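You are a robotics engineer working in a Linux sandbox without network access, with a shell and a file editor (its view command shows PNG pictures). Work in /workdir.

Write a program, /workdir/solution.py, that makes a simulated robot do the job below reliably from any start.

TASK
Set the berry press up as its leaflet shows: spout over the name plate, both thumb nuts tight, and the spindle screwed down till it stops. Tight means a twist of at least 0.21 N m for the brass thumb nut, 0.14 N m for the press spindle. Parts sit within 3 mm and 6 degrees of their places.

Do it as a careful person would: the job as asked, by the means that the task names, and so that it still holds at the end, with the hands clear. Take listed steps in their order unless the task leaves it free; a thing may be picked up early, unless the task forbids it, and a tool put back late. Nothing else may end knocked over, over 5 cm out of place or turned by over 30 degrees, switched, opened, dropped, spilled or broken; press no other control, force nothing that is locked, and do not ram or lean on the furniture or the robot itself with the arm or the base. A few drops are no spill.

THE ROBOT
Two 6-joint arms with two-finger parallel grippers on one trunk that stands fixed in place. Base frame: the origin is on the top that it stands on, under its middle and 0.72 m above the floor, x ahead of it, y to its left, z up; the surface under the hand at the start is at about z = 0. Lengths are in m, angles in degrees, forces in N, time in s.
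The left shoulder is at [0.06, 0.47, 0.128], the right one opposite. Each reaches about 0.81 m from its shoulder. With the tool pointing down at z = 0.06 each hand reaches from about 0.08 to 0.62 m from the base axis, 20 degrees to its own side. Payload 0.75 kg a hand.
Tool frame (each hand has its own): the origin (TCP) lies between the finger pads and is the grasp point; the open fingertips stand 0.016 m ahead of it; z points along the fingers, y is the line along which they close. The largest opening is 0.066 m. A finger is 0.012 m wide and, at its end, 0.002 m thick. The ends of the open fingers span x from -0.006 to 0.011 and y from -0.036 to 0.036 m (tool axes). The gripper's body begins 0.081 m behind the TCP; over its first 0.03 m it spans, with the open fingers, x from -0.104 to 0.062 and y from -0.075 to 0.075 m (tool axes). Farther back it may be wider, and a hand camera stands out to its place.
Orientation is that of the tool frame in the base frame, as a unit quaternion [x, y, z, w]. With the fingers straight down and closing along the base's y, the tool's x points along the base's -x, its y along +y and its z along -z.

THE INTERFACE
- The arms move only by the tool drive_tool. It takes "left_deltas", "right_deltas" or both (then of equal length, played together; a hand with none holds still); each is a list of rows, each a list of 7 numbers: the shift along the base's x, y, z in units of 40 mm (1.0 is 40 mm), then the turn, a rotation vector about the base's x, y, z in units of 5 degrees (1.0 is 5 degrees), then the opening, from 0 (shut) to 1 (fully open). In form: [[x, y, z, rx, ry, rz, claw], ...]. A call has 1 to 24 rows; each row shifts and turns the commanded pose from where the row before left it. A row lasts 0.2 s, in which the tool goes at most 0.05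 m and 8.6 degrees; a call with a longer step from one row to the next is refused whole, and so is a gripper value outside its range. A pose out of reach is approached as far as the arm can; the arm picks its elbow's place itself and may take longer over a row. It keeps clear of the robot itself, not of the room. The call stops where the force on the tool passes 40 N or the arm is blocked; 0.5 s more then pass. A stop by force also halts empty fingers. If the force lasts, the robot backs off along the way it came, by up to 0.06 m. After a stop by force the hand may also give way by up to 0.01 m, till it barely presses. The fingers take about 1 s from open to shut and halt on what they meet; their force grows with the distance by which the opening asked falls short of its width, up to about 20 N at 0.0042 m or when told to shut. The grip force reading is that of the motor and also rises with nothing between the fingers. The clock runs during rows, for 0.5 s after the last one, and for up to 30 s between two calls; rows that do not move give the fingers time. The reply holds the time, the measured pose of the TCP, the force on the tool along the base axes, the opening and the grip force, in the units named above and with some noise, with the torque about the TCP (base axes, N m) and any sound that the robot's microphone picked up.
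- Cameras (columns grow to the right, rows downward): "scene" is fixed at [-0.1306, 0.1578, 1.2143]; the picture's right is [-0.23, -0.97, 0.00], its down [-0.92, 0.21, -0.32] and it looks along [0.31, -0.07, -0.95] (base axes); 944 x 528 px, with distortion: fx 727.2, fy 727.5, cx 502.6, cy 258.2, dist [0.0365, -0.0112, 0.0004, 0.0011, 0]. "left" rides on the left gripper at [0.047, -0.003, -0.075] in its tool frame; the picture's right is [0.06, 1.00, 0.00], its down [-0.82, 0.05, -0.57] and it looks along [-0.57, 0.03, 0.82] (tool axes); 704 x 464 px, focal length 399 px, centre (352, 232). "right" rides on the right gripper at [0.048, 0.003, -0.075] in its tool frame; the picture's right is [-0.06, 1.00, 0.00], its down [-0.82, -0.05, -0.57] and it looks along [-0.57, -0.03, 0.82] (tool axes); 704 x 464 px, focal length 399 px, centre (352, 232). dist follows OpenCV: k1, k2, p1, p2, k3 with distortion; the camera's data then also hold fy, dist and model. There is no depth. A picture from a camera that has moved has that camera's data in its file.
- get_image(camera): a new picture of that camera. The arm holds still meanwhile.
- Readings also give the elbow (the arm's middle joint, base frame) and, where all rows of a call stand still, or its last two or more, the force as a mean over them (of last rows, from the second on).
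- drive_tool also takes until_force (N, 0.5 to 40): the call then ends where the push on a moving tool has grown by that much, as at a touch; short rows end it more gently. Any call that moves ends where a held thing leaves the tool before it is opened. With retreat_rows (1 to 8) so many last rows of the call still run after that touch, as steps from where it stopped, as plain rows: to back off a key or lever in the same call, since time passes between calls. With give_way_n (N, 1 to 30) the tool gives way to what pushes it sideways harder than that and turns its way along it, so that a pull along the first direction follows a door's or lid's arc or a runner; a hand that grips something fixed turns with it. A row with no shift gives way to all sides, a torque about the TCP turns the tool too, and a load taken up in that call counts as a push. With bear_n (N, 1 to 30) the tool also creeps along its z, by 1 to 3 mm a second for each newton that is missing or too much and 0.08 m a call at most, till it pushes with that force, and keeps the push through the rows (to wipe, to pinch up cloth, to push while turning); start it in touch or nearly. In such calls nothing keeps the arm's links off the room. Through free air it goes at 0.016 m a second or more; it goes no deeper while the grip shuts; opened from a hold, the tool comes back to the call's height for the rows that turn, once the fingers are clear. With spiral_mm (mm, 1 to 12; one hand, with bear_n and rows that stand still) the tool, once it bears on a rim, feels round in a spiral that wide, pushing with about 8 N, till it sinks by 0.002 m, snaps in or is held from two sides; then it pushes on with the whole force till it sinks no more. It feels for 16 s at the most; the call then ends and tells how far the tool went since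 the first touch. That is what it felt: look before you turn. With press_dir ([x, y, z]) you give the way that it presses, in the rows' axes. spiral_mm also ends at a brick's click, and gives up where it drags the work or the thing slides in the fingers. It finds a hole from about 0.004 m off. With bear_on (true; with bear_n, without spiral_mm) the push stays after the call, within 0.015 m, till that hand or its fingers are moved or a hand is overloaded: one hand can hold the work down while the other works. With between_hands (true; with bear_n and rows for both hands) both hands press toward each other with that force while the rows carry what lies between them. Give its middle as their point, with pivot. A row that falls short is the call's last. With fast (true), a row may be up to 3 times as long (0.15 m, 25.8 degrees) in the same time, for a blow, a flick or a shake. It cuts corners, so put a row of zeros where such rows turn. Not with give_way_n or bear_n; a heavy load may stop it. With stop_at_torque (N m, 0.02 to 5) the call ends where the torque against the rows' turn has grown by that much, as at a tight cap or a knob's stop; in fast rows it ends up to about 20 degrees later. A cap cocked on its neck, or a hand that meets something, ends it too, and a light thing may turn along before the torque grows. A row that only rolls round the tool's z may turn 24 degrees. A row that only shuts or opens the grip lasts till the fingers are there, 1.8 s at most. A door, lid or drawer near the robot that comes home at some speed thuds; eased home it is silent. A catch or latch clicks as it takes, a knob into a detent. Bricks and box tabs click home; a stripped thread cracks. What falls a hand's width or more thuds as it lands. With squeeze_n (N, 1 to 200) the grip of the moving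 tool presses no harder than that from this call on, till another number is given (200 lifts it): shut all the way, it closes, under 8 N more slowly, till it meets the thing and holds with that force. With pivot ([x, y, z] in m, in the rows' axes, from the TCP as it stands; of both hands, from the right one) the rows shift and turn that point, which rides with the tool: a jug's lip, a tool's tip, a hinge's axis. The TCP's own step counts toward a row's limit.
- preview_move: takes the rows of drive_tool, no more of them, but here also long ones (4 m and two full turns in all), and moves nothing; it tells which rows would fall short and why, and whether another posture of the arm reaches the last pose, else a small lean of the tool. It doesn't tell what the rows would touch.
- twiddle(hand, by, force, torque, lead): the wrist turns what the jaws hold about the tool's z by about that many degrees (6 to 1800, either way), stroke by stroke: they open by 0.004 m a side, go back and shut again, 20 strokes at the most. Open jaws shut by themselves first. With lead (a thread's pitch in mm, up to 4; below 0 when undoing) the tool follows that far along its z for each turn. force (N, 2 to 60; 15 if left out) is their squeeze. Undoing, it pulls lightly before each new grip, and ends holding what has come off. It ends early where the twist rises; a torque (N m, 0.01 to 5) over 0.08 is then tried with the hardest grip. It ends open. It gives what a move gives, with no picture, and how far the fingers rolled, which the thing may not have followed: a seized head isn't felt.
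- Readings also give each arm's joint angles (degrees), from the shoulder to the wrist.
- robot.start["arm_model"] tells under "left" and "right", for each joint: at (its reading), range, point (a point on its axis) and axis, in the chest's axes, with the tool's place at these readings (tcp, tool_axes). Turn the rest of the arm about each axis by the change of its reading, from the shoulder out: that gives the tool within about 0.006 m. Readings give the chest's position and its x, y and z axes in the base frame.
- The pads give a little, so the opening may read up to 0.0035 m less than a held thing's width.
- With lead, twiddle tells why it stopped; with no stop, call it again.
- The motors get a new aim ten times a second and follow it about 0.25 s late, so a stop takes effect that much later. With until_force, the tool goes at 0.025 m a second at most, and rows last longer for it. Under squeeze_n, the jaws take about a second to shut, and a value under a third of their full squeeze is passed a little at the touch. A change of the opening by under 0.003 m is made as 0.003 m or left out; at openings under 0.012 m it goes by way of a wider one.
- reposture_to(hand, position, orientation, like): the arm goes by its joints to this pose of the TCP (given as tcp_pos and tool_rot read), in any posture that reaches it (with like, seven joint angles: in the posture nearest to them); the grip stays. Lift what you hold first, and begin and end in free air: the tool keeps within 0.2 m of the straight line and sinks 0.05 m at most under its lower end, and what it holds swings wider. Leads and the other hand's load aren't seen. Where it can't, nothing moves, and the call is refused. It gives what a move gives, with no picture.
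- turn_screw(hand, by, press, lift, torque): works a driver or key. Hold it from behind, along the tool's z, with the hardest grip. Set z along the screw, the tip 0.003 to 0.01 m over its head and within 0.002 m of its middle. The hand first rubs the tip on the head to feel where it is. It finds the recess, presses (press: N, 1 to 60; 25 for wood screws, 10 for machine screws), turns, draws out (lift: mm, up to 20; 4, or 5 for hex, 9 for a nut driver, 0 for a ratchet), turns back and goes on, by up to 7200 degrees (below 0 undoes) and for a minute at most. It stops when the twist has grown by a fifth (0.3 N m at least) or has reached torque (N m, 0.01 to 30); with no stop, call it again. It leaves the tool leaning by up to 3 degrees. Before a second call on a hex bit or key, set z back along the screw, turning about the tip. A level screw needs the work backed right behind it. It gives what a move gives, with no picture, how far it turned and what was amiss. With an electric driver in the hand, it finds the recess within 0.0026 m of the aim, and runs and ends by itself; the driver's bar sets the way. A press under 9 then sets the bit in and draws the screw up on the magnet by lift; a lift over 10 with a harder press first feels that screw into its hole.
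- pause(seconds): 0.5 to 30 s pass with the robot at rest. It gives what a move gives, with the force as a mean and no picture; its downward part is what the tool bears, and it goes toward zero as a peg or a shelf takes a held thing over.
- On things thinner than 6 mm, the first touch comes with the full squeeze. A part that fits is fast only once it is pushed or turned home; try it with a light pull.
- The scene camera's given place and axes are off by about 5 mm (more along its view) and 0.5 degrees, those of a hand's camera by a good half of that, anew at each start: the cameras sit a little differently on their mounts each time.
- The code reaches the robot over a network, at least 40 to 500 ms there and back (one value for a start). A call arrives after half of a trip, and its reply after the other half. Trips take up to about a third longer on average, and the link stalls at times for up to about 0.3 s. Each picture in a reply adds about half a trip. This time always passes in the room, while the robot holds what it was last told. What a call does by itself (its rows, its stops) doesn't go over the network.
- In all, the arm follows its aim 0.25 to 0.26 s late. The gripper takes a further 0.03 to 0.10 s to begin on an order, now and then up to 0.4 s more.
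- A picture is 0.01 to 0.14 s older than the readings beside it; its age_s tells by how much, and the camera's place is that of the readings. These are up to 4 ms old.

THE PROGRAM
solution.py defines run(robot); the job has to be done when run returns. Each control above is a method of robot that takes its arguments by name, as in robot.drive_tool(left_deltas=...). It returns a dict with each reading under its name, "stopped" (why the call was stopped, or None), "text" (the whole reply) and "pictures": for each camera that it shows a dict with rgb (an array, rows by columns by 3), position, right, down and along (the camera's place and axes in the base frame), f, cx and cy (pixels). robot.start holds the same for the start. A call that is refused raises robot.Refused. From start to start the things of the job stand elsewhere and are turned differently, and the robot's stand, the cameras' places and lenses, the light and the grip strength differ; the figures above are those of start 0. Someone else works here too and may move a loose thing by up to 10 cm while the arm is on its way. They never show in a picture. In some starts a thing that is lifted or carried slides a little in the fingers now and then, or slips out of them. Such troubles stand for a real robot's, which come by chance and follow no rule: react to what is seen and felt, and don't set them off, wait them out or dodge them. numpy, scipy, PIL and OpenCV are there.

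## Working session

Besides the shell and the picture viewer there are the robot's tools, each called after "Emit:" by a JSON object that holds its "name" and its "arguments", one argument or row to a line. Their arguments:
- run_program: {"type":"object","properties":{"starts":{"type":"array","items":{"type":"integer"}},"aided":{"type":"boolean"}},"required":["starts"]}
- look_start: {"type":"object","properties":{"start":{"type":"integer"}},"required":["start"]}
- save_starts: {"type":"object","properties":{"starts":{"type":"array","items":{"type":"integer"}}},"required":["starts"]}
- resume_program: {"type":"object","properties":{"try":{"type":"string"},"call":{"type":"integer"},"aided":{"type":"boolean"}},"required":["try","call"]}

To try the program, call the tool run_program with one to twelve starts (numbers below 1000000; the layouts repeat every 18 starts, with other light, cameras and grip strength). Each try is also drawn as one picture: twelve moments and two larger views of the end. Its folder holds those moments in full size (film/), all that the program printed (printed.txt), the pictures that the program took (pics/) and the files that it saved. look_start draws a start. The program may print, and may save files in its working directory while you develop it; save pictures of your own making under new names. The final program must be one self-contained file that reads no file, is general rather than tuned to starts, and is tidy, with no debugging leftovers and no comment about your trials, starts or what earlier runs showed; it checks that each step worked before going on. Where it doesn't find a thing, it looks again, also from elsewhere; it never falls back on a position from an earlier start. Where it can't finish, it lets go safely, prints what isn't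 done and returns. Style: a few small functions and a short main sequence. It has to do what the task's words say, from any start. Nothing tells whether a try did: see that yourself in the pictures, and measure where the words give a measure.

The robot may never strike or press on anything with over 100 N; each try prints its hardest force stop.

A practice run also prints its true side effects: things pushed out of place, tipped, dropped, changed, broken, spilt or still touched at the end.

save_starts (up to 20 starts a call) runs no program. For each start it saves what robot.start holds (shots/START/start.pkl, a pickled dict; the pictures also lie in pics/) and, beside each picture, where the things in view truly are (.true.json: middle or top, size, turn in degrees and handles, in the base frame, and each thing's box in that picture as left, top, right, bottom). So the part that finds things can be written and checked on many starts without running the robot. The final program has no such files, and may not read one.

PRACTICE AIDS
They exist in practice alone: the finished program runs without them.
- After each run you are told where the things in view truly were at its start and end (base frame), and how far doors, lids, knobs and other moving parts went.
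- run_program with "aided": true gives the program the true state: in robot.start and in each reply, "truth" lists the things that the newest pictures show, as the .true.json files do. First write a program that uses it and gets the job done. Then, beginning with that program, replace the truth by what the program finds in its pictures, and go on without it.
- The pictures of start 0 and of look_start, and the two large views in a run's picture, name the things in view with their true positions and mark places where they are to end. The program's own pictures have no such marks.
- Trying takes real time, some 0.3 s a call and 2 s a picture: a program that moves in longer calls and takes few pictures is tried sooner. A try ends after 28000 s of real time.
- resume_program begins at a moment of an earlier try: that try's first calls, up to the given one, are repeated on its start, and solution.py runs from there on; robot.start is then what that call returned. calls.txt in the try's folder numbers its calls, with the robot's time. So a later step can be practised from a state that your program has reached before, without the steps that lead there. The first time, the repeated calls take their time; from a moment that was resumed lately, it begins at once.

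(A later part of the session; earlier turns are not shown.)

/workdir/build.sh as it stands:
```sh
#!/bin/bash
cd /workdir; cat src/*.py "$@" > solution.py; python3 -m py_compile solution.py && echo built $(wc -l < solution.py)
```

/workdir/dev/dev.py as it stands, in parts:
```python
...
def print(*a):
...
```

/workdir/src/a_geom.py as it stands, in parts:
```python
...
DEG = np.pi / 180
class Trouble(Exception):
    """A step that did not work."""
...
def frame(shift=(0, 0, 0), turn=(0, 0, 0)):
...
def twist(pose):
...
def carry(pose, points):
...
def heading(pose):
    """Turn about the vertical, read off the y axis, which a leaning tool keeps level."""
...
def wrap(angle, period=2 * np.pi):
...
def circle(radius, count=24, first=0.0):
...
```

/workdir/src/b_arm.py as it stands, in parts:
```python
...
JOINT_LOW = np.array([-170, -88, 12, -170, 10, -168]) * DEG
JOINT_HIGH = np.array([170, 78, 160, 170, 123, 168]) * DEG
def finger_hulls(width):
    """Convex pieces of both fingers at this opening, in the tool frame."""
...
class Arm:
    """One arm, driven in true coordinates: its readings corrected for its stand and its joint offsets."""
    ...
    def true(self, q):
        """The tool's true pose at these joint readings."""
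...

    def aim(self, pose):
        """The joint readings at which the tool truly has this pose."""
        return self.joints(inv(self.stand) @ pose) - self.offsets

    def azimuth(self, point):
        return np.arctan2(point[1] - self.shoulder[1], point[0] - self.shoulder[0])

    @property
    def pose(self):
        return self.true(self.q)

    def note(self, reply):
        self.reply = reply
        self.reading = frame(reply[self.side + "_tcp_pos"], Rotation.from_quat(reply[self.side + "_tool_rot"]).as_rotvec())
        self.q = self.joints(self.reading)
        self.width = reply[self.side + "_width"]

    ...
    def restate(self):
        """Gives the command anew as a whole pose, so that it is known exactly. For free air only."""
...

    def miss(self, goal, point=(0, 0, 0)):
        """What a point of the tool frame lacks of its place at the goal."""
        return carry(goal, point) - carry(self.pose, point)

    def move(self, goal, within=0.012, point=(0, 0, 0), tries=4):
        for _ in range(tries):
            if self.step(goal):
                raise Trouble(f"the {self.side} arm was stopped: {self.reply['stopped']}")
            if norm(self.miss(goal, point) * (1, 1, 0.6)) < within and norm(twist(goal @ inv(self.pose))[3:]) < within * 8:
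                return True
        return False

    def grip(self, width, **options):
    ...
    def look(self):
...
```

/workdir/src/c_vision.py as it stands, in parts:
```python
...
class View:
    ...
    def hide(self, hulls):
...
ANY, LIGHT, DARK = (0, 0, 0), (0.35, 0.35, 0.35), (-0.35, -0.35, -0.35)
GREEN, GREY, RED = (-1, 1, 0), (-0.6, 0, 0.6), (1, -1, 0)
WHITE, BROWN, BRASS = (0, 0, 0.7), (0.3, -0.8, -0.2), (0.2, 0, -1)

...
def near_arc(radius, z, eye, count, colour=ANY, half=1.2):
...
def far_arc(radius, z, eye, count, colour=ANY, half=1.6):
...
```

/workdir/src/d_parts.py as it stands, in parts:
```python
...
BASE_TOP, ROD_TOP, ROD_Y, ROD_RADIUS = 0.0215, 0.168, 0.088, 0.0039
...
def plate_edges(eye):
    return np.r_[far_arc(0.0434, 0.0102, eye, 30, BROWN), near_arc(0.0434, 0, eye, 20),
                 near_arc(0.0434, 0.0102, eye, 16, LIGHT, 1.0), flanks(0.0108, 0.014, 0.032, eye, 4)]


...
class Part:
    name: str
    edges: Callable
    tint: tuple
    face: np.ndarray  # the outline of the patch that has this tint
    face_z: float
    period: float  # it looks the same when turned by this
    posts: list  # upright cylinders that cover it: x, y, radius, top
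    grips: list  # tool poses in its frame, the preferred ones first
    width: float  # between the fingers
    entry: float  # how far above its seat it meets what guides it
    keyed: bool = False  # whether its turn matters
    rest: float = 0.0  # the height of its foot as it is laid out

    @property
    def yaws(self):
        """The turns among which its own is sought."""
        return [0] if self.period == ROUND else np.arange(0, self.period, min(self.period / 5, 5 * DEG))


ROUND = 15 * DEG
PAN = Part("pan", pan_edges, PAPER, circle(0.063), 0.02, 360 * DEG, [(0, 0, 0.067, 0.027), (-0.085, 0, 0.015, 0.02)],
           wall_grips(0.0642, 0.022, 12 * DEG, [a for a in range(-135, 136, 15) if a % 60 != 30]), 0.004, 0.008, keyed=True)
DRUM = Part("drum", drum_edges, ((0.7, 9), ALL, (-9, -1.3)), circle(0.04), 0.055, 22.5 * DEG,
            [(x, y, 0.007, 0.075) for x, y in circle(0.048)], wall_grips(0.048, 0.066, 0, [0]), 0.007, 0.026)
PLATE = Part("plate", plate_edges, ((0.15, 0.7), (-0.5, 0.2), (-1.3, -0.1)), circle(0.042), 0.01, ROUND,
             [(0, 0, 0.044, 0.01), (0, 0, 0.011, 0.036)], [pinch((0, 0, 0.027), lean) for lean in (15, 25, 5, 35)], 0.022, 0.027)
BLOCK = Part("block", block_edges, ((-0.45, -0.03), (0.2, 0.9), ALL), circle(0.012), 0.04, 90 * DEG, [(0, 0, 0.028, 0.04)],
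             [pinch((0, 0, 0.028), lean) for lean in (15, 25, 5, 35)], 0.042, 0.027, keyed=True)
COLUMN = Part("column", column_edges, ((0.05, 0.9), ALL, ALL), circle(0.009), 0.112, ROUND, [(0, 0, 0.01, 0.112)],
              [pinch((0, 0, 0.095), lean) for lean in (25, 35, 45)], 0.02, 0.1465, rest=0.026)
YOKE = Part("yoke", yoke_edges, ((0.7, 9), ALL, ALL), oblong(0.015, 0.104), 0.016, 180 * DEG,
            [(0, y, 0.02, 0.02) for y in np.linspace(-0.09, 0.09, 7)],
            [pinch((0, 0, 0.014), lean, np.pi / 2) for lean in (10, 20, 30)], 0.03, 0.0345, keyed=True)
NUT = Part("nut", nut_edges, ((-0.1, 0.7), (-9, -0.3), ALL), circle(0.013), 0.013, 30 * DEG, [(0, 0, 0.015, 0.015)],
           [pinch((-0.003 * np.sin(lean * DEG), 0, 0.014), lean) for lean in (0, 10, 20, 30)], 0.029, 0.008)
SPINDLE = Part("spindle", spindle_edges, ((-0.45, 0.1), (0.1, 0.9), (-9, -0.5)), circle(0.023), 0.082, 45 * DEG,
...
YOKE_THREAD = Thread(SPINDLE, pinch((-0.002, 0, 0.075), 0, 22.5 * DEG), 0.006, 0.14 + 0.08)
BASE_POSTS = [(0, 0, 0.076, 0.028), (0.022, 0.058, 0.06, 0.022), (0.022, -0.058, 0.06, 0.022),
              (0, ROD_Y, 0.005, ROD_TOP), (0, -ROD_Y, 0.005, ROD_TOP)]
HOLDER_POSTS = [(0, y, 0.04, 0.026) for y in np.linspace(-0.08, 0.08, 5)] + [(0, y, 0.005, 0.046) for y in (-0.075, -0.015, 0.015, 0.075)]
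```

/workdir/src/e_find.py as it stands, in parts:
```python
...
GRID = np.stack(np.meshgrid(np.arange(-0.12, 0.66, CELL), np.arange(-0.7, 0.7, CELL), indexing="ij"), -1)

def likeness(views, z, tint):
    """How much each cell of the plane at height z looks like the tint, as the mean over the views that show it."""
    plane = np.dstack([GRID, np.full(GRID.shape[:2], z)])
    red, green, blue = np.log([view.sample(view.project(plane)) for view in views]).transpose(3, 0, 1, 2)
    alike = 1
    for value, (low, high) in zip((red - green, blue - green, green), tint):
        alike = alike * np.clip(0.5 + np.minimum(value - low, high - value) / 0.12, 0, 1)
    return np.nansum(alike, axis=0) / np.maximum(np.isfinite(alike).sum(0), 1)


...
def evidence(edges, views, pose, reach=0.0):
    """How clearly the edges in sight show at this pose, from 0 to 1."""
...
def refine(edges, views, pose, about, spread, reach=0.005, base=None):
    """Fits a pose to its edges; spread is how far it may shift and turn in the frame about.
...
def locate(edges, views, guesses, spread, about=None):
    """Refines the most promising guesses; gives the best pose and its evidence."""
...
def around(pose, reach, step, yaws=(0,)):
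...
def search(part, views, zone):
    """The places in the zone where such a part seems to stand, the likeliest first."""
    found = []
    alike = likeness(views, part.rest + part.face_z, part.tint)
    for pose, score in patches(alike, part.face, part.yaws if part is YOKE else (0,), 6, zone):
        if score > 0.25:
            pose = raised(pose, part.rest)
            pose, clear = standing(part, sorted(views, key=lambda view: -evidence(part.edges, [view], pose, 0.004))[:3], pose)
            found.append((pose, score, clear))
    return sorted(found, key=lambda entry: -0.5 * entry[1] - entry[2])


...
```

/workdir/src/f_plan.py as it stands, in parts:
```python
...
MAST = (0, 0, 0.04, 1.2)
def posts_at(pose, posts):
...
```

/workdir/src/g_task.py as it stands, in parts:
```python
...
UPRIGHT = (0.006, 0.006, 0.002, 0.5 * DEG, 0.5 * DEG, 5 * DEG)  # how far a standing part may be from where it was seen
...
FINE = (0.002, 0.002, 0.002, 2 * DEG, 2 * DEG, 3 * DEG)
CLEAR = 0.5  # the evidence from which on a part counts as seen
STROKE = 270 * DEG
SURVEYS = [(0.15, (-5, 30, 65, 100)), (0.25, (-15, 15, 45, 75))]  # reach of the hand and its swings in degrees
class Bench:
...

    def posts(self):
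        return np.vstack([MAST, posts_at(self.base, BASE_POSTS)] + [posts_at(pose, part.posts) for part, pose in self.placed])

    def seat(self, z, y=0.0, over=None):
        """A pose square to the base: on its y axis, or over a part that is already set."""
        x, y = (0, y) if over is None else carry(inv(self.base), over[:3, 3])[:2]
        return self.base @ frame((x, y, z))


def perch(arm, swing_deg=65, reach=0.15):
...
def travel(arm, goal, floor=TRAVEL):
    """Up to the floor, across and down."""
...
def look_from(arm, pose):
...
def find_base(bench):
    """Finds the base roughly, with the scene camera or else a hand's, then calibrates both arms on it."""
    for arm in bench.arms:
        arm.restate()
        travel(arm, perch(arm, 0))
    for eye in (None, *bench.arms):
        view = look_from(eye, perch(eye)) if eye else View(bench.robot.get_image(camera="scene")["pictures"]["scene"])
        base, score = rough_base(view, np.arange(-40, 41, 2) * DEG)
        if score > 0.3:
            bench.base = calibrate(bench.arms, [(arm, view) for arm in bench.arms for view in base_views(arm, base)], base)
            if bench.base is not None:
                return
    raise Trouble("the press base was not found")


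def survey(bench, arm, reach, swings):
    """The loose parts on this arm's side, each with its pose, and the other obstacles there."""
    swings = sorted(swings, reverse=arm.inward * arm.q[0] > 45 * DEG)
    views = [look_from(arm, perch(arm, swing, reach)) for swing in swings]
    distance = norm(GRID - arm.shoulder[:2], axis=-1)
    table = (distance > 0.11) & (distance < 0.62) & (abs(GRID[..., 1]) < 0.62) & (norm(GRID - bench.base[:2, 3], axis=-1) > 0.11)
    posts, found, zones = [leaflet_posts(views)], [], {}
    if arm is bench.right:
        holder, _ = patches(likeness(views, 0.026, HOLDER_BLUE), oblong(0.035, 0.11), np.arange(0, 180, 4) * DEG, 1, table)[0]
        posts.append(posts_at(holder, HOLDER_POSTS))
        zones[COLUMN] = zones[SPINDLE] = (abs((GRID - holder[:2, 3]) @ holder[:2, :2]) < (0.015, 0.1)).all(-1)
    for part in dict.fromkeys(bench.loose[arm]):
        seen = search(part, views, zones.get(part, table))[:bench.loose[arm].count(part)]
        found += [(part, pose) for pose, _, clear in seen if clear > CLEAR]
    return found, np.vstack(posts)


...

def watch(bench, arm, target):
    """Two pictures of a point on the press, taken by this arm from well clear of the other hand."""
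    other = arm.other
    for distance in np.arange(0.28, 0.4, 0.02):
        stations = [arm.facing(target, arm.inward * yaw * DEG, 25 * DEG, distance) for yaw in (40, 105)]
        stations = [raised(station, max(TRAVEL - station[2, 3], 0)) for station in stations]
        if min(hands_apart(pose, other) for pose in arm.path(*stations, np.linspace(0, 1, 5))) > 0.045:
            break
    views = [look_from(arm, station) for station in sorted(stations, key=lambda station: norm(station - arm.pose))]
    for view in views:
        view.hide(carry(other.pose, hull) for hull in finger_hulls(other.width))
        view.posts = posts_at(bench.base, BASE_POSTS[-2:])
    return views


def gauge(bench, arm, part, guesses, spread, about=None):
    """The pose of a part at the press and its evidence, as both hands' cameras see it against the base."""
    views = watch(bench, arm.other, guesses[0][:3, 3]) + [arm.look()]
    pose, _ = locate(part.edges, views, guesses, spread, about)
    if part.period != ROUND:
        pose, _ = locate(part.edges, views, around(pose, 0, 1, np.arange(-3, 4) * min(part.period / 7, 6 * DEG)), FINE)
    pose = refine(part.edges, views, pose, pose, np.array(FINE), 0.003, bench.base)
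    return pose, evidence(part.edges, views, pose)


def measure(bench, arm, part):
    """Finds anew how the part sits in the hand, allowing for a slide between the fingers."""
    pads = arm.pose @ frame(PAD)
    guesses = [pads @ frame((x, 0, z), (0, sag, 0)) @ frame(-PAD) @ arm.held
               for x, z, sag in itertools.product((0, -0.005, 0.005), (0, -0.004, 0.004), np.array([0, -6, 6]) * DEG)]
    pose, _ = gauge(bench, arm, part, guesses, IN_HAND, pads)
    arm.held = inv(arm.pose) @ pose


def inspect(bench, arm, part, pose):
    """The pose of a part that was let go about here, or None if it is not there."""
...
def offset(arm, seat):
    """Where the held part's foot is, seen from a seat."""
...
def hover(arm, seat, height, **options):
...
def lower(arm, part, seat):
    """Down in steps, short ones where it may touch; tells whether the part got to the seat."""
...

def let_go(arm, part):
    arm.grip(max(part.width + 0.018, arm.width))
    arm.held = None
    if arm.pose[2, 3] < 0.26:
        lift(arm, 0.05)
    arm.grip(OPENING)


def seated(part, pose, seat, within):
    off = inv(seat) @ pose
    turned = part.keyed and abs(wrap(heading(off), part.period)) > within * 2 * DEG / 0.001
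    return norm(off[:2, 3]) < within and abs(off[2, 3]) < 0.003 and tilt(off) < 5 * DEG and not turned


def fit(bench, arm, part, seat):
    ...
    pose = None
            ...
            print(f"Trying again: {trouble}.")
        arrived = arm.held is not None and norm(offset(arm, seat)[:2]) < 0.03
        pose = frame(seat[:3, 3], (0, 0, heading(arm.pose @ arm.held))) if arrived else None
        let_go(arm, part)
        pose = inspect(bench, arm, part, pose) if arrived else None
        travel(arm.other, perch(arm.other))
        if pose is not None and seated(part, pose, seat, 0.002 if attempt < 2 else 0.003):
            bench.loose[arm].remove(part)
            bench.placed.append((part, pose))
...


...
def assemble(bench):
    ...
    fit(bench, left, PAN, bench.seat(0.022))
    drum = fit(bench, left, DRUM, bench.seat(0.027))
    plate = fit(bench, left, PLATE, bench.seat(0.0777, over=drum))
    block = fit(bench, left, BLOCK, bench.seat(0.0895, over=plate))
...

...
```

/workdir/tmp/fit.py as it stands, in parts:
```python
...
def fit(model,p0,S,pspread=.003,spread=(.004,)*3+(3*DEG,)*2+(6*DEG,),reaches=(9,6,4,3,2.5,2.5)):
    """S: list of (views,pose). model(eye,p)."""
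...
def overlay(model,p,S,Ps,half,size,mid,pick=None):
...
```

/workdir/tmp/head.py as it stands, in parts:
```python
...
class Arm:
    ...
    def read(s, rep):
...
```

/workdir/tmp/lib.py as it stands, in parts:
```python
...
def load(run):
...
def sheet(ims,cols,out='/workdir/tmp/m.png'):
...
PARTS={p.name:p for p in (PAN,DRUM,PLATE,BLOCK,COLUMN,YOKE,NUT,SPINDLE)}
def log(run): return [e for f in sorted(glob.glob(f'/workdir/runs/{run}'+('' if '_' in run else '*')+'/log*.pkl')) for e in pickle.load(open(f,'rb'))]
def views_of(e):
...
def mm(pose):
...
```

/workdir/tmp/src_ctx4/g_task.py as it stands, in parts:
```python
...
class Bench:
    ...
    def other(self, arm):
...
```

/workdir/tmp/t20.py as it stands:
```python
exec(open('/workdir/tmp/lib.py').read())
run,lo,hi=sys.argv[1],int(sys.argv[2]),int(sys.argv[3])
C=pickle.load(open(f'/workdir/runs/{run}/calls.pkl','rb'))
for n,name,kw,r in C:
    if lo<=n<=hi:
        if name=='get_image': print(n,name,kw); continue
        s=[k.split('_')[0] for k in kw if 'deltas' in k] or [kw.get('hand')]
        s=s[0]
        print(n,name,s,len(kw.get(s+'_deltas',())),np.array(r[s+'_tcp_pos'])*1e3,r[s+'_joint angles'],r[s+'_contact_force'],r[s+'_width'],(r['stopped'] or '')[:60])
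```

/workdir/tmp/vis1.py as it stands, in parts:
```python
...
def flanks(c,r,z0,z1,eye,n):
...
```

```bash
cd /workdir && python3 - <<'E'
import json,glob,pickle,numpy as np
P={}
for s in range(18):
    T={}
    for f in glob.glob(f'/workdir/shots/{s}/**/*.true.json',recursive=True):
        for t in json.load(open(f))['things']: T[t['name']+str(t['centre'])]=t
    S=pickle.load(open(f'/workdir/shots/{s}/start.pkl','rb'))
    if s==0: print([t['name'] for t in T.values()])
    for t in T.values(): P.setdefault(t['name'],[]).append(t['centre'])
    b=[t for t in T.values() if 'name plate' in t['name'] or 'press' in t['name'] and t['size'][1]>.2 and t['size'][2]>.1]
    for t in b:
        c=np.array(t['centre'][:2])
        r=[np.linalg.norm(c-(np.array(S['arm_model'][k]['point'][1])+S['chest position'])[:2]) for k in ('left','right')]
        print(s,t['name'],c,t['yaw'],np.round(r,3))
for k,v in P.items(): print(k,len(v),np.min(v,0),np.max(v,0))
E
cat > tmp/t22.py <<'E'
exec(open('/workdir/tmp/fit.py').read())
A,B,C,D=log('031_start12'),log('031_start1'),log('031_start14'),log('031_start3')
HUE=(1.3,-1.5,0)
def plate(eye,p):
    R,Rt,h,h2=p
    return np.r_[far_arc(0.0434, 0.0102, eye, 30, HUE), near_arc(0.0434, 0, eye, 20), near_arc(0.0434, 0.0102, eye, 16, LIGHT, 1.0),
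                 flanks(R, 0.014, 0.032, eye, 4), near_arc(Rt,h,eye,12,LIGHT), far_arc(Rt,h,eye,10,ANY,.9), near_arc(R,h2,eye,10,DARK,1.0)]
S=[(views_of(e),e['pose']) for e in (A[15],A[16],B[16],B[17],B[18],B[19],C[17],C[18],C[19],C[20],D[17],D[18],D[19],D[20])]
p,Ps=fit(plate,[.0108,.009,.036,.0102],S,.002,spread=(.002,.002,.001,.01,.01,.001))
sheet(overlay(plate,p,S,Ps,.026,400,(0,0,.022),[0,1,2,3,4,5,6,10,11,12,18,19]),4)
E
python3 tmp/t22.py
```

```text
['juice pan', 'slatted press drum', 'pressing plate', 'pressure block', 'red yoke', 'oak column', 'oak column', 'press spindle', 'brass thumb nut', 'brass thumb nut', 'carousel leaflet', 'spindle holder', 'press leaflet']
juice pan 18 [0.107 0.124 0.013] [0.258 0.238 0.013]
slatted press drum 18 [0.213 0.366 0.038] [0.307 0.453 0.038]
pressing plate 18 [0.303 0.22  0.018] [0.444 0.379 0.018]
pressure block 18 [0.326 0.072 0.02 ] [0.451 0.258 0.02 ]
red yoke 18 [ 0.006 -0.3    0.012] [ 0.193 -0.119  0.012]
oak column 36 [ 0.234 -0.365  0.082] [ 0.406 -0.192  0.082]
press spindle 18 [ 0.197 -0.449  0.047] [ 0.403 -0.337  0.047]
brass thumb nut 36 [ 0.113 -0.354  0.008] [ 0.393 -0.107  0.008]
carousel leaflet 17 [ 0.362 -0.519  0.133] [ 0.586 -0.371  0.133]
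spindle holder 18 [ 0.227 -0.38   0.023] [ 0.404 -0.267  0.023]
press leaflet 7 [0.533 0.292 0.133] [0.62  0.404 0.133]
sheep turntable 4 [ 0.585 -0.349  0.084] [ 0.677 -0.255  0.084]
green cross 2 [ 0.656 -0.413  0.006] [ 0.679 -0.409  0.006]
dims [10.93  9.01 34.23 10.14] n 1499 inl 0.85
```

View /workdir/tmp/m.png

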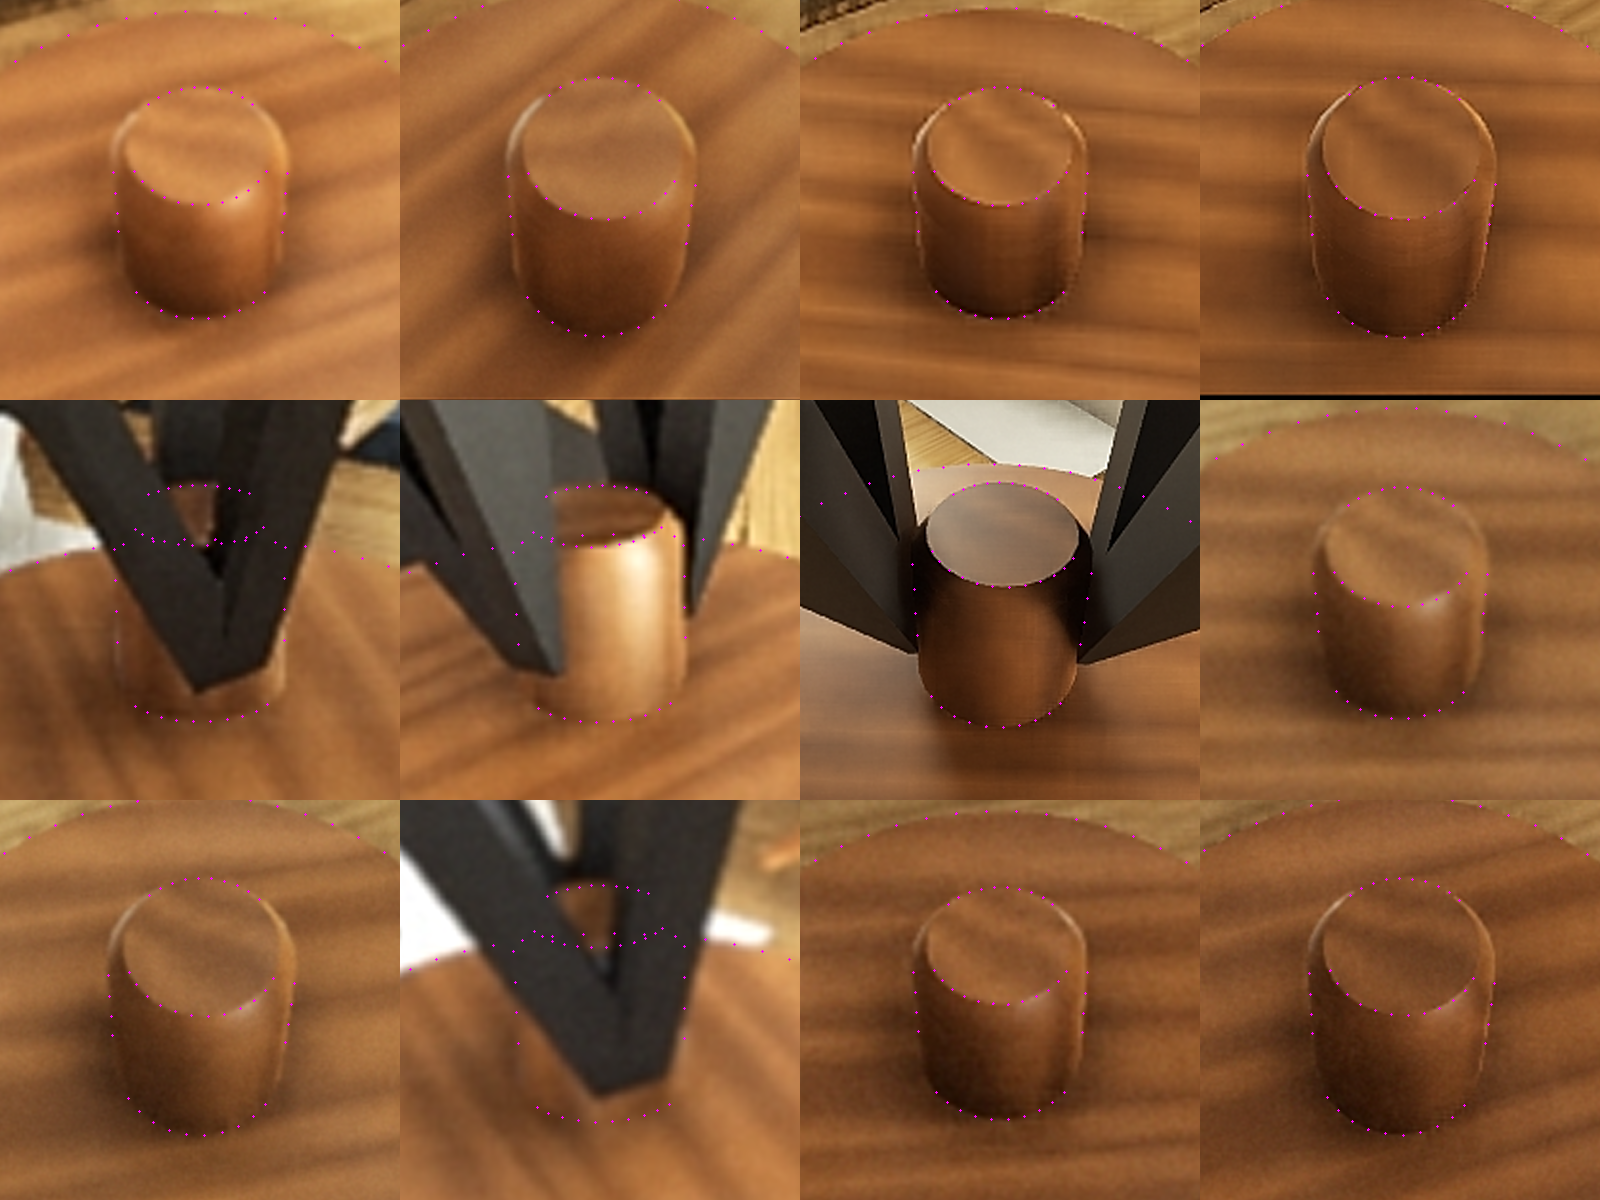

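```bash
cd /workdir && cat > tmp/t23.py <<'E'
exec(open('/workdir/tmp/fit.py').read())
np.set_printoptions(precision=1)
A,B,C,D=log('031_start12'),log('031_start1'),log('031_start14'),log('031_start3')
HUE=(1.3,-1.5,0)
def knob(eye,k=1):
    return np.r_[flanks(0.0109, 0.013, 0.03, eye, 5), near_arc(.009,.0342,eye,16,np.multiply(k,LIGHT),1.6), far_arc(.009,.0342,eye,6,ANY,.9), near_arc(.0109,.0102,eye,6,DARK,1.0)]
def rim(eye,H): return np.r_[far_arc(0.0434, 0.0102, eye, 30, H), near_arc(0.0434, 0, eye, 20), near_arc(0.0434, 0.0102, eye, 16, LIGHT, 1.0)]
M={'old':plate_edges,'hue':lambda e:np.r_[rim(e,HUE),knob(e)],'hue2':lambda e:np.r_[rim(e,(1.5,-1.9,0)),knob(e,1.5)],
   'knob':knob,'knob1.5':lambda e:knob(e,1.5),'knobfar':lambda e:np.r_[knob(e,1.5),far_arc(0.0434, 0.0102, e, 20, (1.8,-1.8,0),1.2)]}
print('table')
for name in ('old','hue','hue2'):
    out=[];fa=[]
    for e in (A[15],A[16],A[19],B[16],B[17],C[17],C[18],D[17],D[18]):
        V=views_of(e); p,c=locate(M[name],V,around(e['pose'],.003,.003),UPRIGHT); out.append(c)
        fa.append(max(locate(M[name],V,around(frame((x,y,0))@e['pose'],.003,.003),UPRIGHT)[1] for x,y in circle(.025,4)))
    print(name,np.round(np.array(out)*100),np.round(np.array(fa)*100))
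print('drum')
for name in ('hue2','knob1.5','knobfar'):
    print(name)
    for e in (B[20],B[24],B[28],C[21],C[25],D[21],D[25]):
        V=views_of(e); base=e['base']
        for v in V[:2]: v.posts=posts_at(base,BASE_POSTS[-2:])
        G=[frame(s)@base@frame((0,0,.0777)) for s in itertools.product((0,-.003,.003),repeat=3)]
        p,_=locate(M[name],V,G,FINE); p=refine(M[name],V,p,p,np.array(FINE),.003,base)
        print('  ',mm(inv(base)@p),round(evidence(M[name],V,p),2))
E
python3 tmp/t23.py; grep "PLACED drum" runs/031_*/dev.txt
```

```text
table
old [62. 47. 48. 81. 71. 70. 62. 82. 71.] [26. 28. 27. 35. 33. 29. 29. 34. 31.]
hue [68. 64. 65. 87. 78. 71. 65. 82. 73.] [25. 24. 24. 31. 27. 28. 25. 32. 27.]
hue2 [73. 71. 72. 89. 83. 75. 71. 85. 78.] [29. 28. 27. 36. 30. 31. 27. 36. 30.]
drum
hue2
   [ 0.9 -0.2 79.2 -0.5 -0.2  0. ] 0.65
   [ 0.2 -0.4 78.2  0.6 -0.7  1. ] 0.63
   [ 0.3 -0.3 78.3  0.8 -0.5  0. ] 0.64
   [-1.8 -1.8 78.9  0.2 -1.2  0. ] 0.61
   [-2.1 -2.1 79.   0.2 -1.6 -0. ] 0.62
   [ 0.7 -1.9 78.3  0.9 -0.6  0.3] 0.66
   [-1.4 -0.7 79.3 -1.1 -0.5  0. ] 0.63
knob1.5
   [ 1.  -1.1 78.1 -0.5  0.5 -0. ] 0.77
   [ 0.8 -1.9 78.6 -2.6 -1.5 -0. ] 0.75
   [ 0.5 -1.4 78.5 -1.6 -0.4 -0. ] 0.76
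   [-1.9 -1.9 78.8 -0.6 -0.4 -0.1] 0.69
   [-1.7 -3.6 79.2 -3.6 -1.6 -0.1] 0.66
   [ 0.2 -2.2 78.8 -0.5  0.2 -0.1] 0.72
   [-1.9 -0.7 78.7 -0.3  0.6 -0.1] 0.69
knobfar
   [ 1.  -0.8 78.2  0.1  0.1 -0. ] 0.73
   [ 0.3 -0.6 78.2 -0.1 -0.3 -0. ] 0.72
   [ 0.2 -0.6 78.4  0.1 -0.  -0. ] 0.74
   [-2.1 -1.6 78.8  0.2 -0.4 -0. ] 0.69
   [-2.5 -1.7 78.8  0.1 -0.6  0. ] 0.68
   [ 0.3 -2.  78.7  0.1 -0.1 -0. ] 0.7
   [-1.6 -0.7 78.8 -0.2 -0.1 -0.1] 0.7
runs/031_start1/dev.txt:[189 348s] PLACED drum [ 0.2  0.  25.9 -0.1  0.1  0.1] [([0.266, 0.014, 0.066], -128.0, 0)]
runs/031_start12/dev.txt:[176 260s] PLACED drum [-0.   1.7 25.9 -0.   0.1 -0.4] [([0.252, 0.012, 0.066], -134.0, 0)]
runs/031_start14/dev.txt:[209 326s] PLACED drum [  -1.2   -1.4   26.    -0.2   -1.  -157.6] [([0.261, 0.014, 0.066], 157.0, 0)]
runs/031_start3/dev.txt:[202 352s] PLACED drum [  -0.8   -1.5   26.    -0.1   -0.5 -161.2] [([0.234, -0.001, 0.066], -163.0, 0)]
```

```bash
cd /workdir && for s in 12 14 1 3; do echo == $s; sed 's/  */ /g' runs/031_start$s/dev.txt | grep -A1 lower | grep -v '^--' | paste - - | grep "gauge \(pan\|drum\|block\|spindle\)" | sed 's/moved.* at / at /; s/\[[0-9]* [0-9]*s\]//g; s/lower \(([^)]*) \)\{3\}//' | cut -c1-260; done
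```

```text
== 12
 (1.0 0.2 3.7) (-0.6 0.1 0.8)	 gauge pan  at [-0.3 0.1 22.2 0.1 -0.7 -0.8] 0.95
 (0.6 -0.3 24.6) (0.4 -1.3 21.2) (-0.5 -0.5 17.9) (0.3 1.0 12.4) (-0.5 -0.8 6.6) (-0.6 0.4 1.0)	 gauge drum  at [-0. 1.7 25.9 -0. 0.1 -0.4] 0.82
== 14
 (0.3 -0.3 3.0) (0.3 0.2 0.6)	 gauge pan  at [-0.1 1.3 22.7 0.6 -0.6 -0.2] 0.93
 (0.6 -0.6 26.1) (0.3 -0.1 21.3) (0.3 0.3 17.2) (0.9 -0.6 13.3) (-1.6 0.9 6.5) (1.0 -0.5 0.7)	 gauge drum  at [ 1.5 1.5 26.2 -0.2 0.1 3.4] 0.76
 (0.1 -0.8 23.9) (-0.0 -0.3 20.0) (-0.1 -0.7 15.1) (0.4 0.5 9.2) (-1.6 0.1 2.7) (0.9 -0.1 -0.6)	 gauge drum  at [ -1.2 -1.4 26. -0.2 -1. -157.6] 0.81
 (0.5 -1.3 24.0) (1.0 -0.2 20.6) (-0.7 0.1 17.1) (-1.0 -0.1 11.7) (-0.2 -0.3 3.8) (0.6 -0.1 -0.5)	 gauge block  at [ 0.1 -2.8 89.2 0.8 -0.8 0.5] 0.77
 (-0.1 0.6 6.2) (0.3 0.4 0.7)	 gauge spindle  at [ -0.5 -1.5 152. -0.9 0.2 44.6] 0.68
== 1
 (-0.1 0.1 5.1) (-0.7 0.8 0.1)	 gauge pan  at [-0.2 1.1 22.3 0.2 -0.7 -0.4] 0.95
 (0.5 0.3 24.5) (-1.3 -0.7 20.1) (-0.1 0.5 15.9) (0.1 -0.0 10.9) (-1.3 -1.1 3.6) (0.0 0.2 -1.1)	 gauge drum  at [ 0.2 0. 25.9 -0.1 0.1 0.1] 0.8
== 3
 (0.5 1.7 4.8) (0.3 1.0 -0.6)	 gauge pan  at [-0.1 0.9 21.9 0.3 0.1 0.6] 0.94
 (-0.8 0.4 21.2) (-0.8 0.5 16.2) (0.5 0.2 10.0) (0.7 -0.2 3.7) (-0.3 -0.9 0.1)	 gauge drum  at [-1. -2. 26.1 -0.3 0. -8. ] 0.81
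 (0.6 -0.8 22.2) (0.0 0.3 18.0) (-2.3 -0.1 12.4) (0.1 0.2 6.7) (0.5 0.9 2.0)	 gauge drum  at [ -0.8 -1.5 26. -0.1 -0.5 -161.2] 0.78
```

```bash
cd /workdir && sed 's/  */ /g' runs/031_start1/dev.txt | tail -14 | cut -c1-200; python3 tmp/t20.py 031_start1 396 418 | cut -c1-170
```

```text
[348 592s] plan plate 0.78 tilt 15 yaws -37 -38
[351 595s] pre-grasp [ 0.4 -0.8 1. -0.2 -0.1 -0. ] 0.49
[351 595s] PRINT Trying again: the plate is not under the hand.
[367 620s] survey plate:(302 -90 0.36 0.53),(377 268 0.34 0.45) block:(378 249 0.72 0.91),(-122 14 0.53 0.69),(408 332 0.49 0.59)
[373 635s] close [-6.4 1.7 0.8 -0. -0. -0. ] 0.37
[373 635s] PRINT Trying again: the plate is no longer where it was seen.
[396 676s] survey plate:(298 -85 0.29 0.53),(379 262 0.25 0.45) block:(378 249 0.76 0.94),(50 24 0.55 0.50),(566 287 0.42 0.56)
[402 691s] close [ 0.1 -6.9 -0.2 0. -0. -0. ] 0.36
[402 691s] PRINT Trying again: the plate is no longer where it was seen.
[412 708s] PRINT Stopped: the plate could not be set.
[412 708s] PRINT Not set: plate, block, column, column, yoke, nut, nut, spindle
[412 708s] PRINT Not tight: nut, nut, spindle
[417 718s] STOP drive_tool stopped in row 7 (left hand): the force on the tool passed its limit at 57 N (the readings are from after the 
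[418 719s] END
396 get_image {'camera': 'left'}
397 drive_tool left 24 [257.5 -17.2 164.4] [67.5, 50.6, 0.0, 22.0, 1.2, 116.1, -1.7] [-0.3, 2.1, -0.4] 0.066 
398 drive_tool left 5 [259.  -17.5 161.3] [67.3, 50.9, 0.0, 22.0, 1.4, 115.9, -1.4] [-0.7, 0.8, -2.5] 0.066 
399 drive_tool left 6 [258.2 -15.9 160.2] [67.4, 50.3, 0.0, 23.5, 1.2, 115.5, -1.7] [-0.5, 1.1, -3.1] 0.066 
400 drive_tool left 6 [255.8 -15.6 153.8] [67.5, 52.0, 0.0, 21.7, 1.5, 117.1, -1.2] [0.5, -0.4, -1.8] 0.066 
401 drive_tool left 5 [267.7 -38.7 161.9] [67.4, 43.9, 0.0, 34.8, 1.1, 100.1, -1.8] [4.4, -9.7, 2.8] 0.066 
402 get_image {'camera': 'left'}
403 drive_tool left 3 [267.7 -38.7 161.9] [67.4, 43.9, 0.0, 34.9, 1.1, 100.1, -1.8] [4.3, -10.6, 2.8] 0.066 
404 drive_tool left 2 [267.5 -37.5 173. ] [67.3, 43.8, 0.0, 32.9, 1.3, 101.7, -1.8] [-4.4, 9.8, -3.8] 0.066 
405 drive_tool left 2 [267.6 -39.2 183.3] [67.5, 46.2, 0.0, 26.2, 0.9, 105.9, -1.8] [-3.3, 8.0, -2.2] 0.066 
406 drive_tool left 2 [263.9 -28.5 161.9] [67.3, 50.9, 0.0, 21.8, 1.4, 112.5, -1.8] [-0.6, 0.9, 0.9] 0.066 
407 drive_tool left 3 [259.4 -17.2 152.8] [67.5, 51.9, 0.0, 22.0, 0.6, 116.1, -1.8] [0.0, -0.5, -2.1] 0.066 
408 drive_tool left 6 [258.5 -15.2 169.8] [67.3, 51.4, 0.0, 19.5, 1.3, 118.1, -1.9] [-1.7, 4.0, -2.2] 0.066 
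409 drive_tool left 5 [257.8 -15.8 155.6] [67.5, 51.4, 0.0, 22.4, 1.0, 116.4, -1.5] [3.5, -9.5, 1.8] 0.066 
410 drive_tool left 6 [258.7 -14.8 156.8] [67.3, 51.6, 0.0, 21.9, 1.1, 116.9, -2.1] [0.5, -2.6, -2.0] 0.066 
411 drive_tool left 3 [258.7 -14.7 156.8] [67.3, 51.5, 0.0, 22.0, 1.1, 116.8, -2.1] [-0.2, 0.3, -1.7] 0.066 
412 drive_tool right 2 [ 127.  -335.3  330. ] [65.6, -31.8, 0.0, 99.4, -1.8, 118.0, 1.3] [-0.4, -0.9, -1.7] 0.066 
413 drive_tool left 6 [251.3   6.3 155.4] [67.3, 52.1, 0.0, 22.4, 0.9, 123.2, -2.1] [-0.6, 1.9, -3.8] 0.066 
414 drive_tool left 5 [251.8   3.7 156.3] [67.3, 52.5, 0.0, 21.3, 1.1, 123.2, -2.5] [0.7, -1.6, -2.7] 0.066 
415 drive_tool left 5 [253.5  -2.2 154.9] [67.4, 53.7, 0.0, 18.8, 1.0, 122.8, -1.9] [0.4, 0.2, -5.4] 0.066 
416 drive_tool left 5 [252.5   1.7 152.4] [67.4, 53.3, 0.0, 20.5, 0.8, 123.1, -2.3] [0.7, -1.0, -3.7] 0.066 
417 drive_tool left 17 [224.6  68.3 178.7] [67.2, 26.6, 0.0, 63.1, 1.2, 105.9, -5.9] [-1.3, 3.1, -6.1] 0.066 stopped in row 7 (left hand): the force on the tool passed i
418 drive_tool right 2 [ 126.4 -336.6  330.8] [65.8, -32.1, 0.0, 99.4, -1.9, 118.1, 1.3] [0.9, 0.8, -2.2] 0.066 
```

```bash
cd /workdir && python3 - <<'E'
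import re
def sub(f,a,b):
    s=open(f).read(); assert s.count(a)==1,(f,a,s.count(a)); open(f,'w').write(s.replace(a,b))
sub('src/c_vision.py',"(0.3, -0.8, -0.2)","(1.5, -1.9, 0)")
sub('src/c_vision.py',"WHITE, BROWN, BRASS = (0, 0, 0.7), (1.5, -1.9, 0), (0.2, 0, -1)","WHITE, BROWN = (0, 0, 0.7), (1.5, -1.9, 0)")
sub('src/d_parts.py','''    return np.r_[far_arc(0.0434, 0.0102, eye, 30, BROWN), near_arc(0.0434, 0, eye, 20),
                 near_arc(0.0434, 0.0102, eye, 16, LIGHT, 1.0), flanks(0.0108, 0.014, 0.032, eye, 4)]
''','''    disc = np.r_[far_arc(0.0434, 0.0102, eye, 30, BROWN), near_arc(0.0434, 0, eye, 20), near_arc(0.0434, 0.0102, eye, 16, LIGHT, 1.0)]
    knob = np.r_[near_arc(0.0109, 0.0102, eye, 6, DARK, 1.0), flanks(0.0109, 0.013, 0.03, eye, 5),
                 near_arc(0.009, 0.0342, eye, 16, np.multiply(1.5, LIGHT), 1.6), far_arc(0.009, 0.0342, eye, 6, ANY, 0.9)]
    return np.r_[disc, knob]
''')
sub('src/d_parts.py','''    rest: float = 0.0''','''    roomy: bool = False  # whether its seat leaves it play
    rest: float = 0.0''')
sub('src/d_parts.py',"0.004, 0.008, keyed=True)","0.004, 0.008, keyed=True, roomy=True)")
sub('src/d_parts.py',"0.007, 0.026)","0.007, 0.026, roomy=True)")
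sub('src/d_parts.py',"0.022, 0.027)","0.022, 0.027, roomy=True)")
sub('src/d_parts.py',"0.042, 0.027, keyed=True)","0.042, 0.027, keyed=True, roomy=True)")
sub('src/b_arm.py','''    @property
    def pose(self):''','''    def reachable(self, pose):
        """The pose, its fingertips swung away from the shoulder by as little as brings it within reach."""
        swing = self.azimuth(pose[:3, 3])
        for lean in np.arange(0, 45, 0.5) * DEG:
            leaned = frame(pose[:3, 3], (lean * np.sin(swing), -lean * np.cos(swing), 0)) @ frame(-pose[:3, 3]) @ pose
            q = self.aim(leaned)
            if q[2] > JOINT_LOW[2] + 4 * DEG and q[4] < JOINT_HIGH[4]:
                return leaned
        raise Trouble(f"the {self.side} arm does not reach that far")

    @property
    def pose(self):''')
sub('src/b_arm.py','''    def miss(self, goal, point=(0, 0, 0)):
        """What a point of the tool frame lacks of its place at the goal."""
        return carry(goal, point) - carry(self.pose, point)

    def move(self, goal, within=0.012, point=(0, 0, 0), tries=4):
''','''    def miss(self, goal):
        return goal[:3, 3] - self.pose[:3, 3]

    def move(self, goal, within=0.012, tries=4):
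        goal = self.reachable(goal)
''')
sub('src/b_arm.py','''            if norm(self.miss(goal, point) * (1, 1, 0.6)) < within and norm(twist(goal @ inv(self.pose))[3:]) < within * 8:
                return True
        return False
''','''            if norm(self.miss(goal) * (1, 1, 0.6)) < within and norm(twist(goal @ inv(self.pose))[3:]) < within * 8:
                break
''')
sub('src/e_find.py',"if score > 0.25:","if score > 0.35:")
g='src/g_task.py'
sub(g,'''        """A pose square to the base: on its y axis, or over a part that is already set."""
        x, y = (0, y) if over is None else carry(inv(self.base), over[:3, 3])[:2]
''','''        """A pose square to the base: on its y axis, or halfway from its middle to that of a part already set."""
        x, y = (0, y) if over is None else carry(inv(self.base), over[:3, 3])[:2] / 2
''')
sub(g,'''    def posts(self):
        return np.vstack([MAST, posts_at(self.base, BASE_POSTS)] + [posts_at(pose, part.posts) for part, pose in self.placed])
''','''    def screens(self):
        """The posts that stand on the base."""
        return np.vstack([posts_at(self.base, ROD_POSTS)] + [posts_at(pose, part.posts) for part, pose in self.placed])

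    def posts(self):
        return np.vstack([MAST, posts_at(self.base, BASE_POSTS), self.screens()])
''')
sub('src/d_parts.py','''BASE_POSTS = [(0, 0, 0.076, 0.028), (0.022, 0.058, 0.06, 0.022), (0.022, -0.058, 0.06, 0.022),
              (0, ROD_Y, 0.005, ROD_TOP), (0, -ROD_Y, 0.005, ROD_TOP)]''','''BASE_POSTS = [(0, 0, 0.076, 0.028), (0.022, 0.058, 0.06, 0.022), (0.022, -0.058, 0.06, 0.022)]
ROD_POSTS = [(0, ROD_Y, 0.005, ROD_TOP), (0, -ROD_Y, 0.005, ROD_TOP)]''')
sub(g,'''    distance = norm(GRID - arm.shoulder[:2], axis=-1)
    table = (distance > 0.11) & (distance < 0.62) & (abs(GRID[..., 1]) < 0.62) & (norm(GRID - bench.base[:2, 3], axis=-1) > 0.11)
''','''    distances = norm(GRID[:, :, None] - [arm.shoulder[:2], bench.base[:2, 3], MAST[:2]], axis=-1)
    table = (distances > (0.11, 0.085, 0.09)).all(-1) & (distances[..., 0] < 0.66) & (abs(GRID[..., 1]) < 0.62)
''')
sub(g,'''    views = [look_from(arm, station) for station in sorted(stations, key=lambda station: norm(station - arm.pose))]
    for view in views:
        view.hide(carry(other.pose, hull) for hull in finger_hulls(other.width))
        view.posts = posts_at(bench.base, BASE_POSTS[-2:])
    return views
''','''    fingers = [carry(other.pose, hull) for hull in finger_hulls(other.width)]
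    return [look_from(arm, station).hide(fingers) for station in sorted(stations, key=lambda station: norm(station - arm.pose))]
''')
sub(g,"def watch(bench, arm, target):","def watch(arm, target):")
sub(g,'''    views = watch(bench, arm.other, guesses[0][:3, 3]) + [arm.look()]
''','''    views = watch(arm.other, guesses[0][:3, 3]) + [arm.look()]
    for view in views:
        view.posts = bench.screens()
''')
sub(g,'''    measure(bench, arm, part)
    return lower(arm, part, seat)
''','''    measure(bench, arm, part)
    home = lower(arm, part, seat)
    for _ in range(3 if home and part.roomy else 0):
        measure(bench, arm, part)
        if norm(offset(arm, seat)[:2]) < 0.0012:
            break
        hover(arm, seat, 0.004, within=0.0008)
        home = lower(arm, part, seat)
    return home
''')
sub(g,'''def seated(part, pose, seat, within):
    off = inv(seat) @ pose
    turned = part.keyed and abs(wrap(heading(off), part.period)) > within * 2 * DEG / 0.001
''','''def seated(part, pose, seat, within):
    off = inv(seat) @ pose
    turned = part.keyed and abs(wrap(heading(off), part.period)) > 4 * DEG
''')
sub(g,'''        arrived = arm.held is not None and norm(offset(arm, seat)[:2]) < 0.03
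        pose = frame(seat[:3, 3], (0, 0, heading(arm.pose @ arm.held))) if arrived else None
        let_go(arm, part)
        pose = inspect(bench, arm, part, pose) if arrived else None
        travel(arm.other, perch(arm.other))
        if pose is not None and seated(part, pose, seat, 0.002 if attempt < 2 else 0.003):
''','''        let_go(arm, part)
        pose = inspect(bench, arm, part, seat) if norm(arm.miss(seat)[:2]) < 0.08 else None
        travel(arm.other, perch(arm.other))
        if pose is not None and seated(part, pose, seat, 0.0018 if part.roomy and attempt < 3 else 0.0026):
''')
sub(g,"bench.seat(0.027)","bench.seat(0.0263)")
sub(g,"bench.seat(0.0777, over=drum)","bench.seat(0.0785, over=drum)")
E
cat > tmp/t24.py <<'E'
exec(open('/workdir/tmp/fit.py').read())
np.set_printoptions(precision=1)
# present / absent evidence at the seat, with screens
run=sys.argv[1]; L=log(run)
S=sorted((pickle.load(open(f,'rb')) for f in glob.glob(f'/workdir/runs/{run}/state*.pkl')),key=lambda s:s['n'])
base=S[0]['base']; prev=None; k=0
def insp(part,V,pose,posts):
    for v in V: v.posts=posts
    G=[frame(s)@pose for s in itertools.product((0,-.003,.003),repeat=3)]
    p,_=locate(part.edges,V,G,FINE)
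    if part.period!=ROUND: p,_=locate(part.edges,V,around(p,0,1,np.arange(-3,4)*min(part.period/7,6*DEG)),FINE)
    p=refine(part.edges,V,p,p,np.array(FINE),.003,base); return mm(inv(pose)@p),round(evidence(part.edges,V,p),2)
for s in S[1:]:
    if len(s['placed'])==k: continue
    k=len(s['placed']); name,pose=s['placed'][-1]; part=PARTS[name]
    posts=np.vstack([posts_at(base,ROD_POSTS)]+[posts_at(q,PARTS[n].posts) for n,q in s['placed'][:-1]])
    G=[e for e in L if e['tag']=='gauge' and e['n']<=s['n']]
    print(name,*insp(part,views_of(G[-1]),pose,posts),'| absent',*[insp(part,views_of(e),pose,posts)[1] for e in (prev,G[-3]) if e]); prev=G[-1]
E
python3 tmp/t24.py 031_start14;python3 tmp/t24.py 031_start1
```

```text
pan [ 0.  -0.1  0.  -0.   0.   0.1] 0.93 | absent 0.28
drum [-0.  -0.   0.2 -0.  -0.  -0. ] 0.8 | absent 0.15 0.16
plate [-1.3 -0.  -0.1 -1.2  0.1  0.2] 0.62 | absent 0.6 0.52
block [ 0.1  0.1  0.1 -0.  -0.  -0. ] 0.77 | absent 0.3 0.28
column [-0.   0.1  0.   0.   0.1  0. ] 0.86 | absent 0.45 0.59
column [ 0.1 -0.2  0.1 -0.1 -0.   0. ] 0.87 | absent 0.64 0.56
yoke [ 0.  -0.  -0.2 -0.   0.1  0. ] 0.84 | absent 0.3 0.26
nut [ 0.1 -0.  -0.   0.2 -0.2  7.1] 0.83 | absent 0.38 0.39
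nut [ 0.  -0.  -0.1  0.1  0.2 -2.3] 0.88 | absent 0.43 0.45
spindle [-0.   0.  -0.1  0.1  0.  -0.1] 0.68 | absent 0.36 0.37
pan [ 0.  -0.1 -0.   0.   0.   0.1] 0.95 | absent 0.33
drum [ 0.1  0.  -0.   0.  -0.  -0.1] 0.8 | absent 0.19 0.24
```

```bash
cd /workdir && python3 - <<'E'
def sub(f,a,b):
    s=open(f).read(); assert s.count(a)==1,(f,a,s.count(a)); open(f,'w').write(s.replace(a,b))
f='src/e_find.py'
sub(f,'''def likeness(views, z, tint):
    """How much each cell of the plane at height z looks like the tint, as the mean over the views that show it."""
    plane = np.dstack([GRID, np.full(GRID.shape[:2], z)])
''','''def likeness(views, z, tint, cells=GRID):
    """How much each cell of the plane at height z looks like the tint, as the mean over the views that show it."""
    plane = np.dstack([cells, np.full(cells.shape[:2], z)])
''')
s=open('tmp/t24.py').read()
s=s.replace("return mm(inv(pose)@p),round(evidence(part.edges,V,p),2)","return mm(inv(pose)@p),'%.2f/%.2f'%(evidence(part.edges,V,p),likeness(V,p[2,3]+part.face_z,part.tint,(p[:2,3]+.8*part.face@p[:2,:2].T)[None]).mean())")
open('tmp/t24.py','w').write(s)
E
python3 tmp/t24.py 031_start14;python3 tmp/t24.py 031_start1
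```

```text
pan [ 0.  -0.1  0.  -0.   0.   0.1] 0.93/0.95 | absent 0.28/0.08
drum [-0.  -0.   0.2 -0.  -0.  -0. ] 0.80/0.34 | absent 0.15/0.00 0.16/0.00
plate [-1.3 -0.  -0.1 -1.2  0.1  0.2] 0.62/0.67 | absent 0.60/0.37 0.52/0.21
block [ 0.1  0.1  0.1 -0.  -0.  -0. ] 0.77/1.00 | absent 0.30/0.00 0.28/0.00
column [-0.   0.1  0.   0.   0.1  0. ] 0.86/0.72 | absent 0.45/0.17 0.59/0.28
column [ 0.1 -0.2  0.1 -0.1 -0.   0. ] 0.87/0.86 | absent 0.64/0.14 0.56/0.63
yoke [ 0.  -0.  -0.2 -0.   0.1  0. ] 0.84/0.65 | absent 0.30/0.09 0.26/0.29
nut [ 0.1 -0.  -0.   0.2 -0.2  7.1] 0.83/0.64 | absent 0.38/0.02 0.39/0.01
nut [ 0.  -0.  -0.1  0.1  0.2 -2.3] 0.88/0.73 | absent 0.43/0.00 0.45/0.14
spindle [-0.   0.  -0.1  0.1  0.  -0.1] 0.68/0.83 | absent 0.36/0.33 0.37/0.33
pan [ 0.  -0.1 -0.   0.   0.   0.1] 0.95/0.96 | absent 0.33/0.13
drum [ 0.1  0.  -0.   0.  -0.  -0.1] 0.80/0.50 | absent 0.19/0.00 0.24/0.00
```

```bash
cd /workdir && python3 - <<'E'
def sub(f,a,b,n=1):
    s=open(f).read(); assert s.count(a)==n,(f,a,s.count(a)); open(f,'w').write(s.replace(a,b))
f='src/e_find.py'
sub(f,"def likeness(views, z, tint, cells=GRID):","def likeness(views, z, tint):")
sub(f,"np.dstack([cells, np.full(cells.shape[:2], z)])","np.dstack([GRID, np.full(GRID.shape[:2], z)])")
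d='src/d_parts.py'
sub(d,'''    rest: float = 0.0  # the height of its foot as it is laid out
''','''    rest: float = 0.0  # the height of its foot as it is laid out
    clear: float = 0.5  # the evidence from which on it counts as seen
''')
sub(d,"0.004, 0.008, keyed=True, roomy=True)","0.004, 0.008, keyed=True, roomy=True, clear=0.65)")
sub(d,"0.042, 0.027, keyed=True, roomy=True)","0.042, 0.027, keyed=True, roomy=True, clear=0.58)")
sub(d,"0.1465, rest=0.026)","0.1465, rest=0.026, clear=0.68)")
sub(d,"0.0345, keyed=True)","0.0345, keyed=True, clear=0.6)")
sub(d,"0.029, 0.008)","0.029, 0.008, clear=0.58)")
g='src/g_task.py'
sub(g,"CLEAR = 0.5  # the evidence from which on a part counts as seen\n","")
s=open(g).read().replace("CLEAR","part.clear"); open(g,'w').write(s)
sub(g,'''        try:
            arm.restate()
            pose, posts = find_loose''','''        try:
            arm.restate()
            pose, posts = find_loose''')
E
./build.sh dev/dev.py dev/full.py
```

```text
built 1303
```

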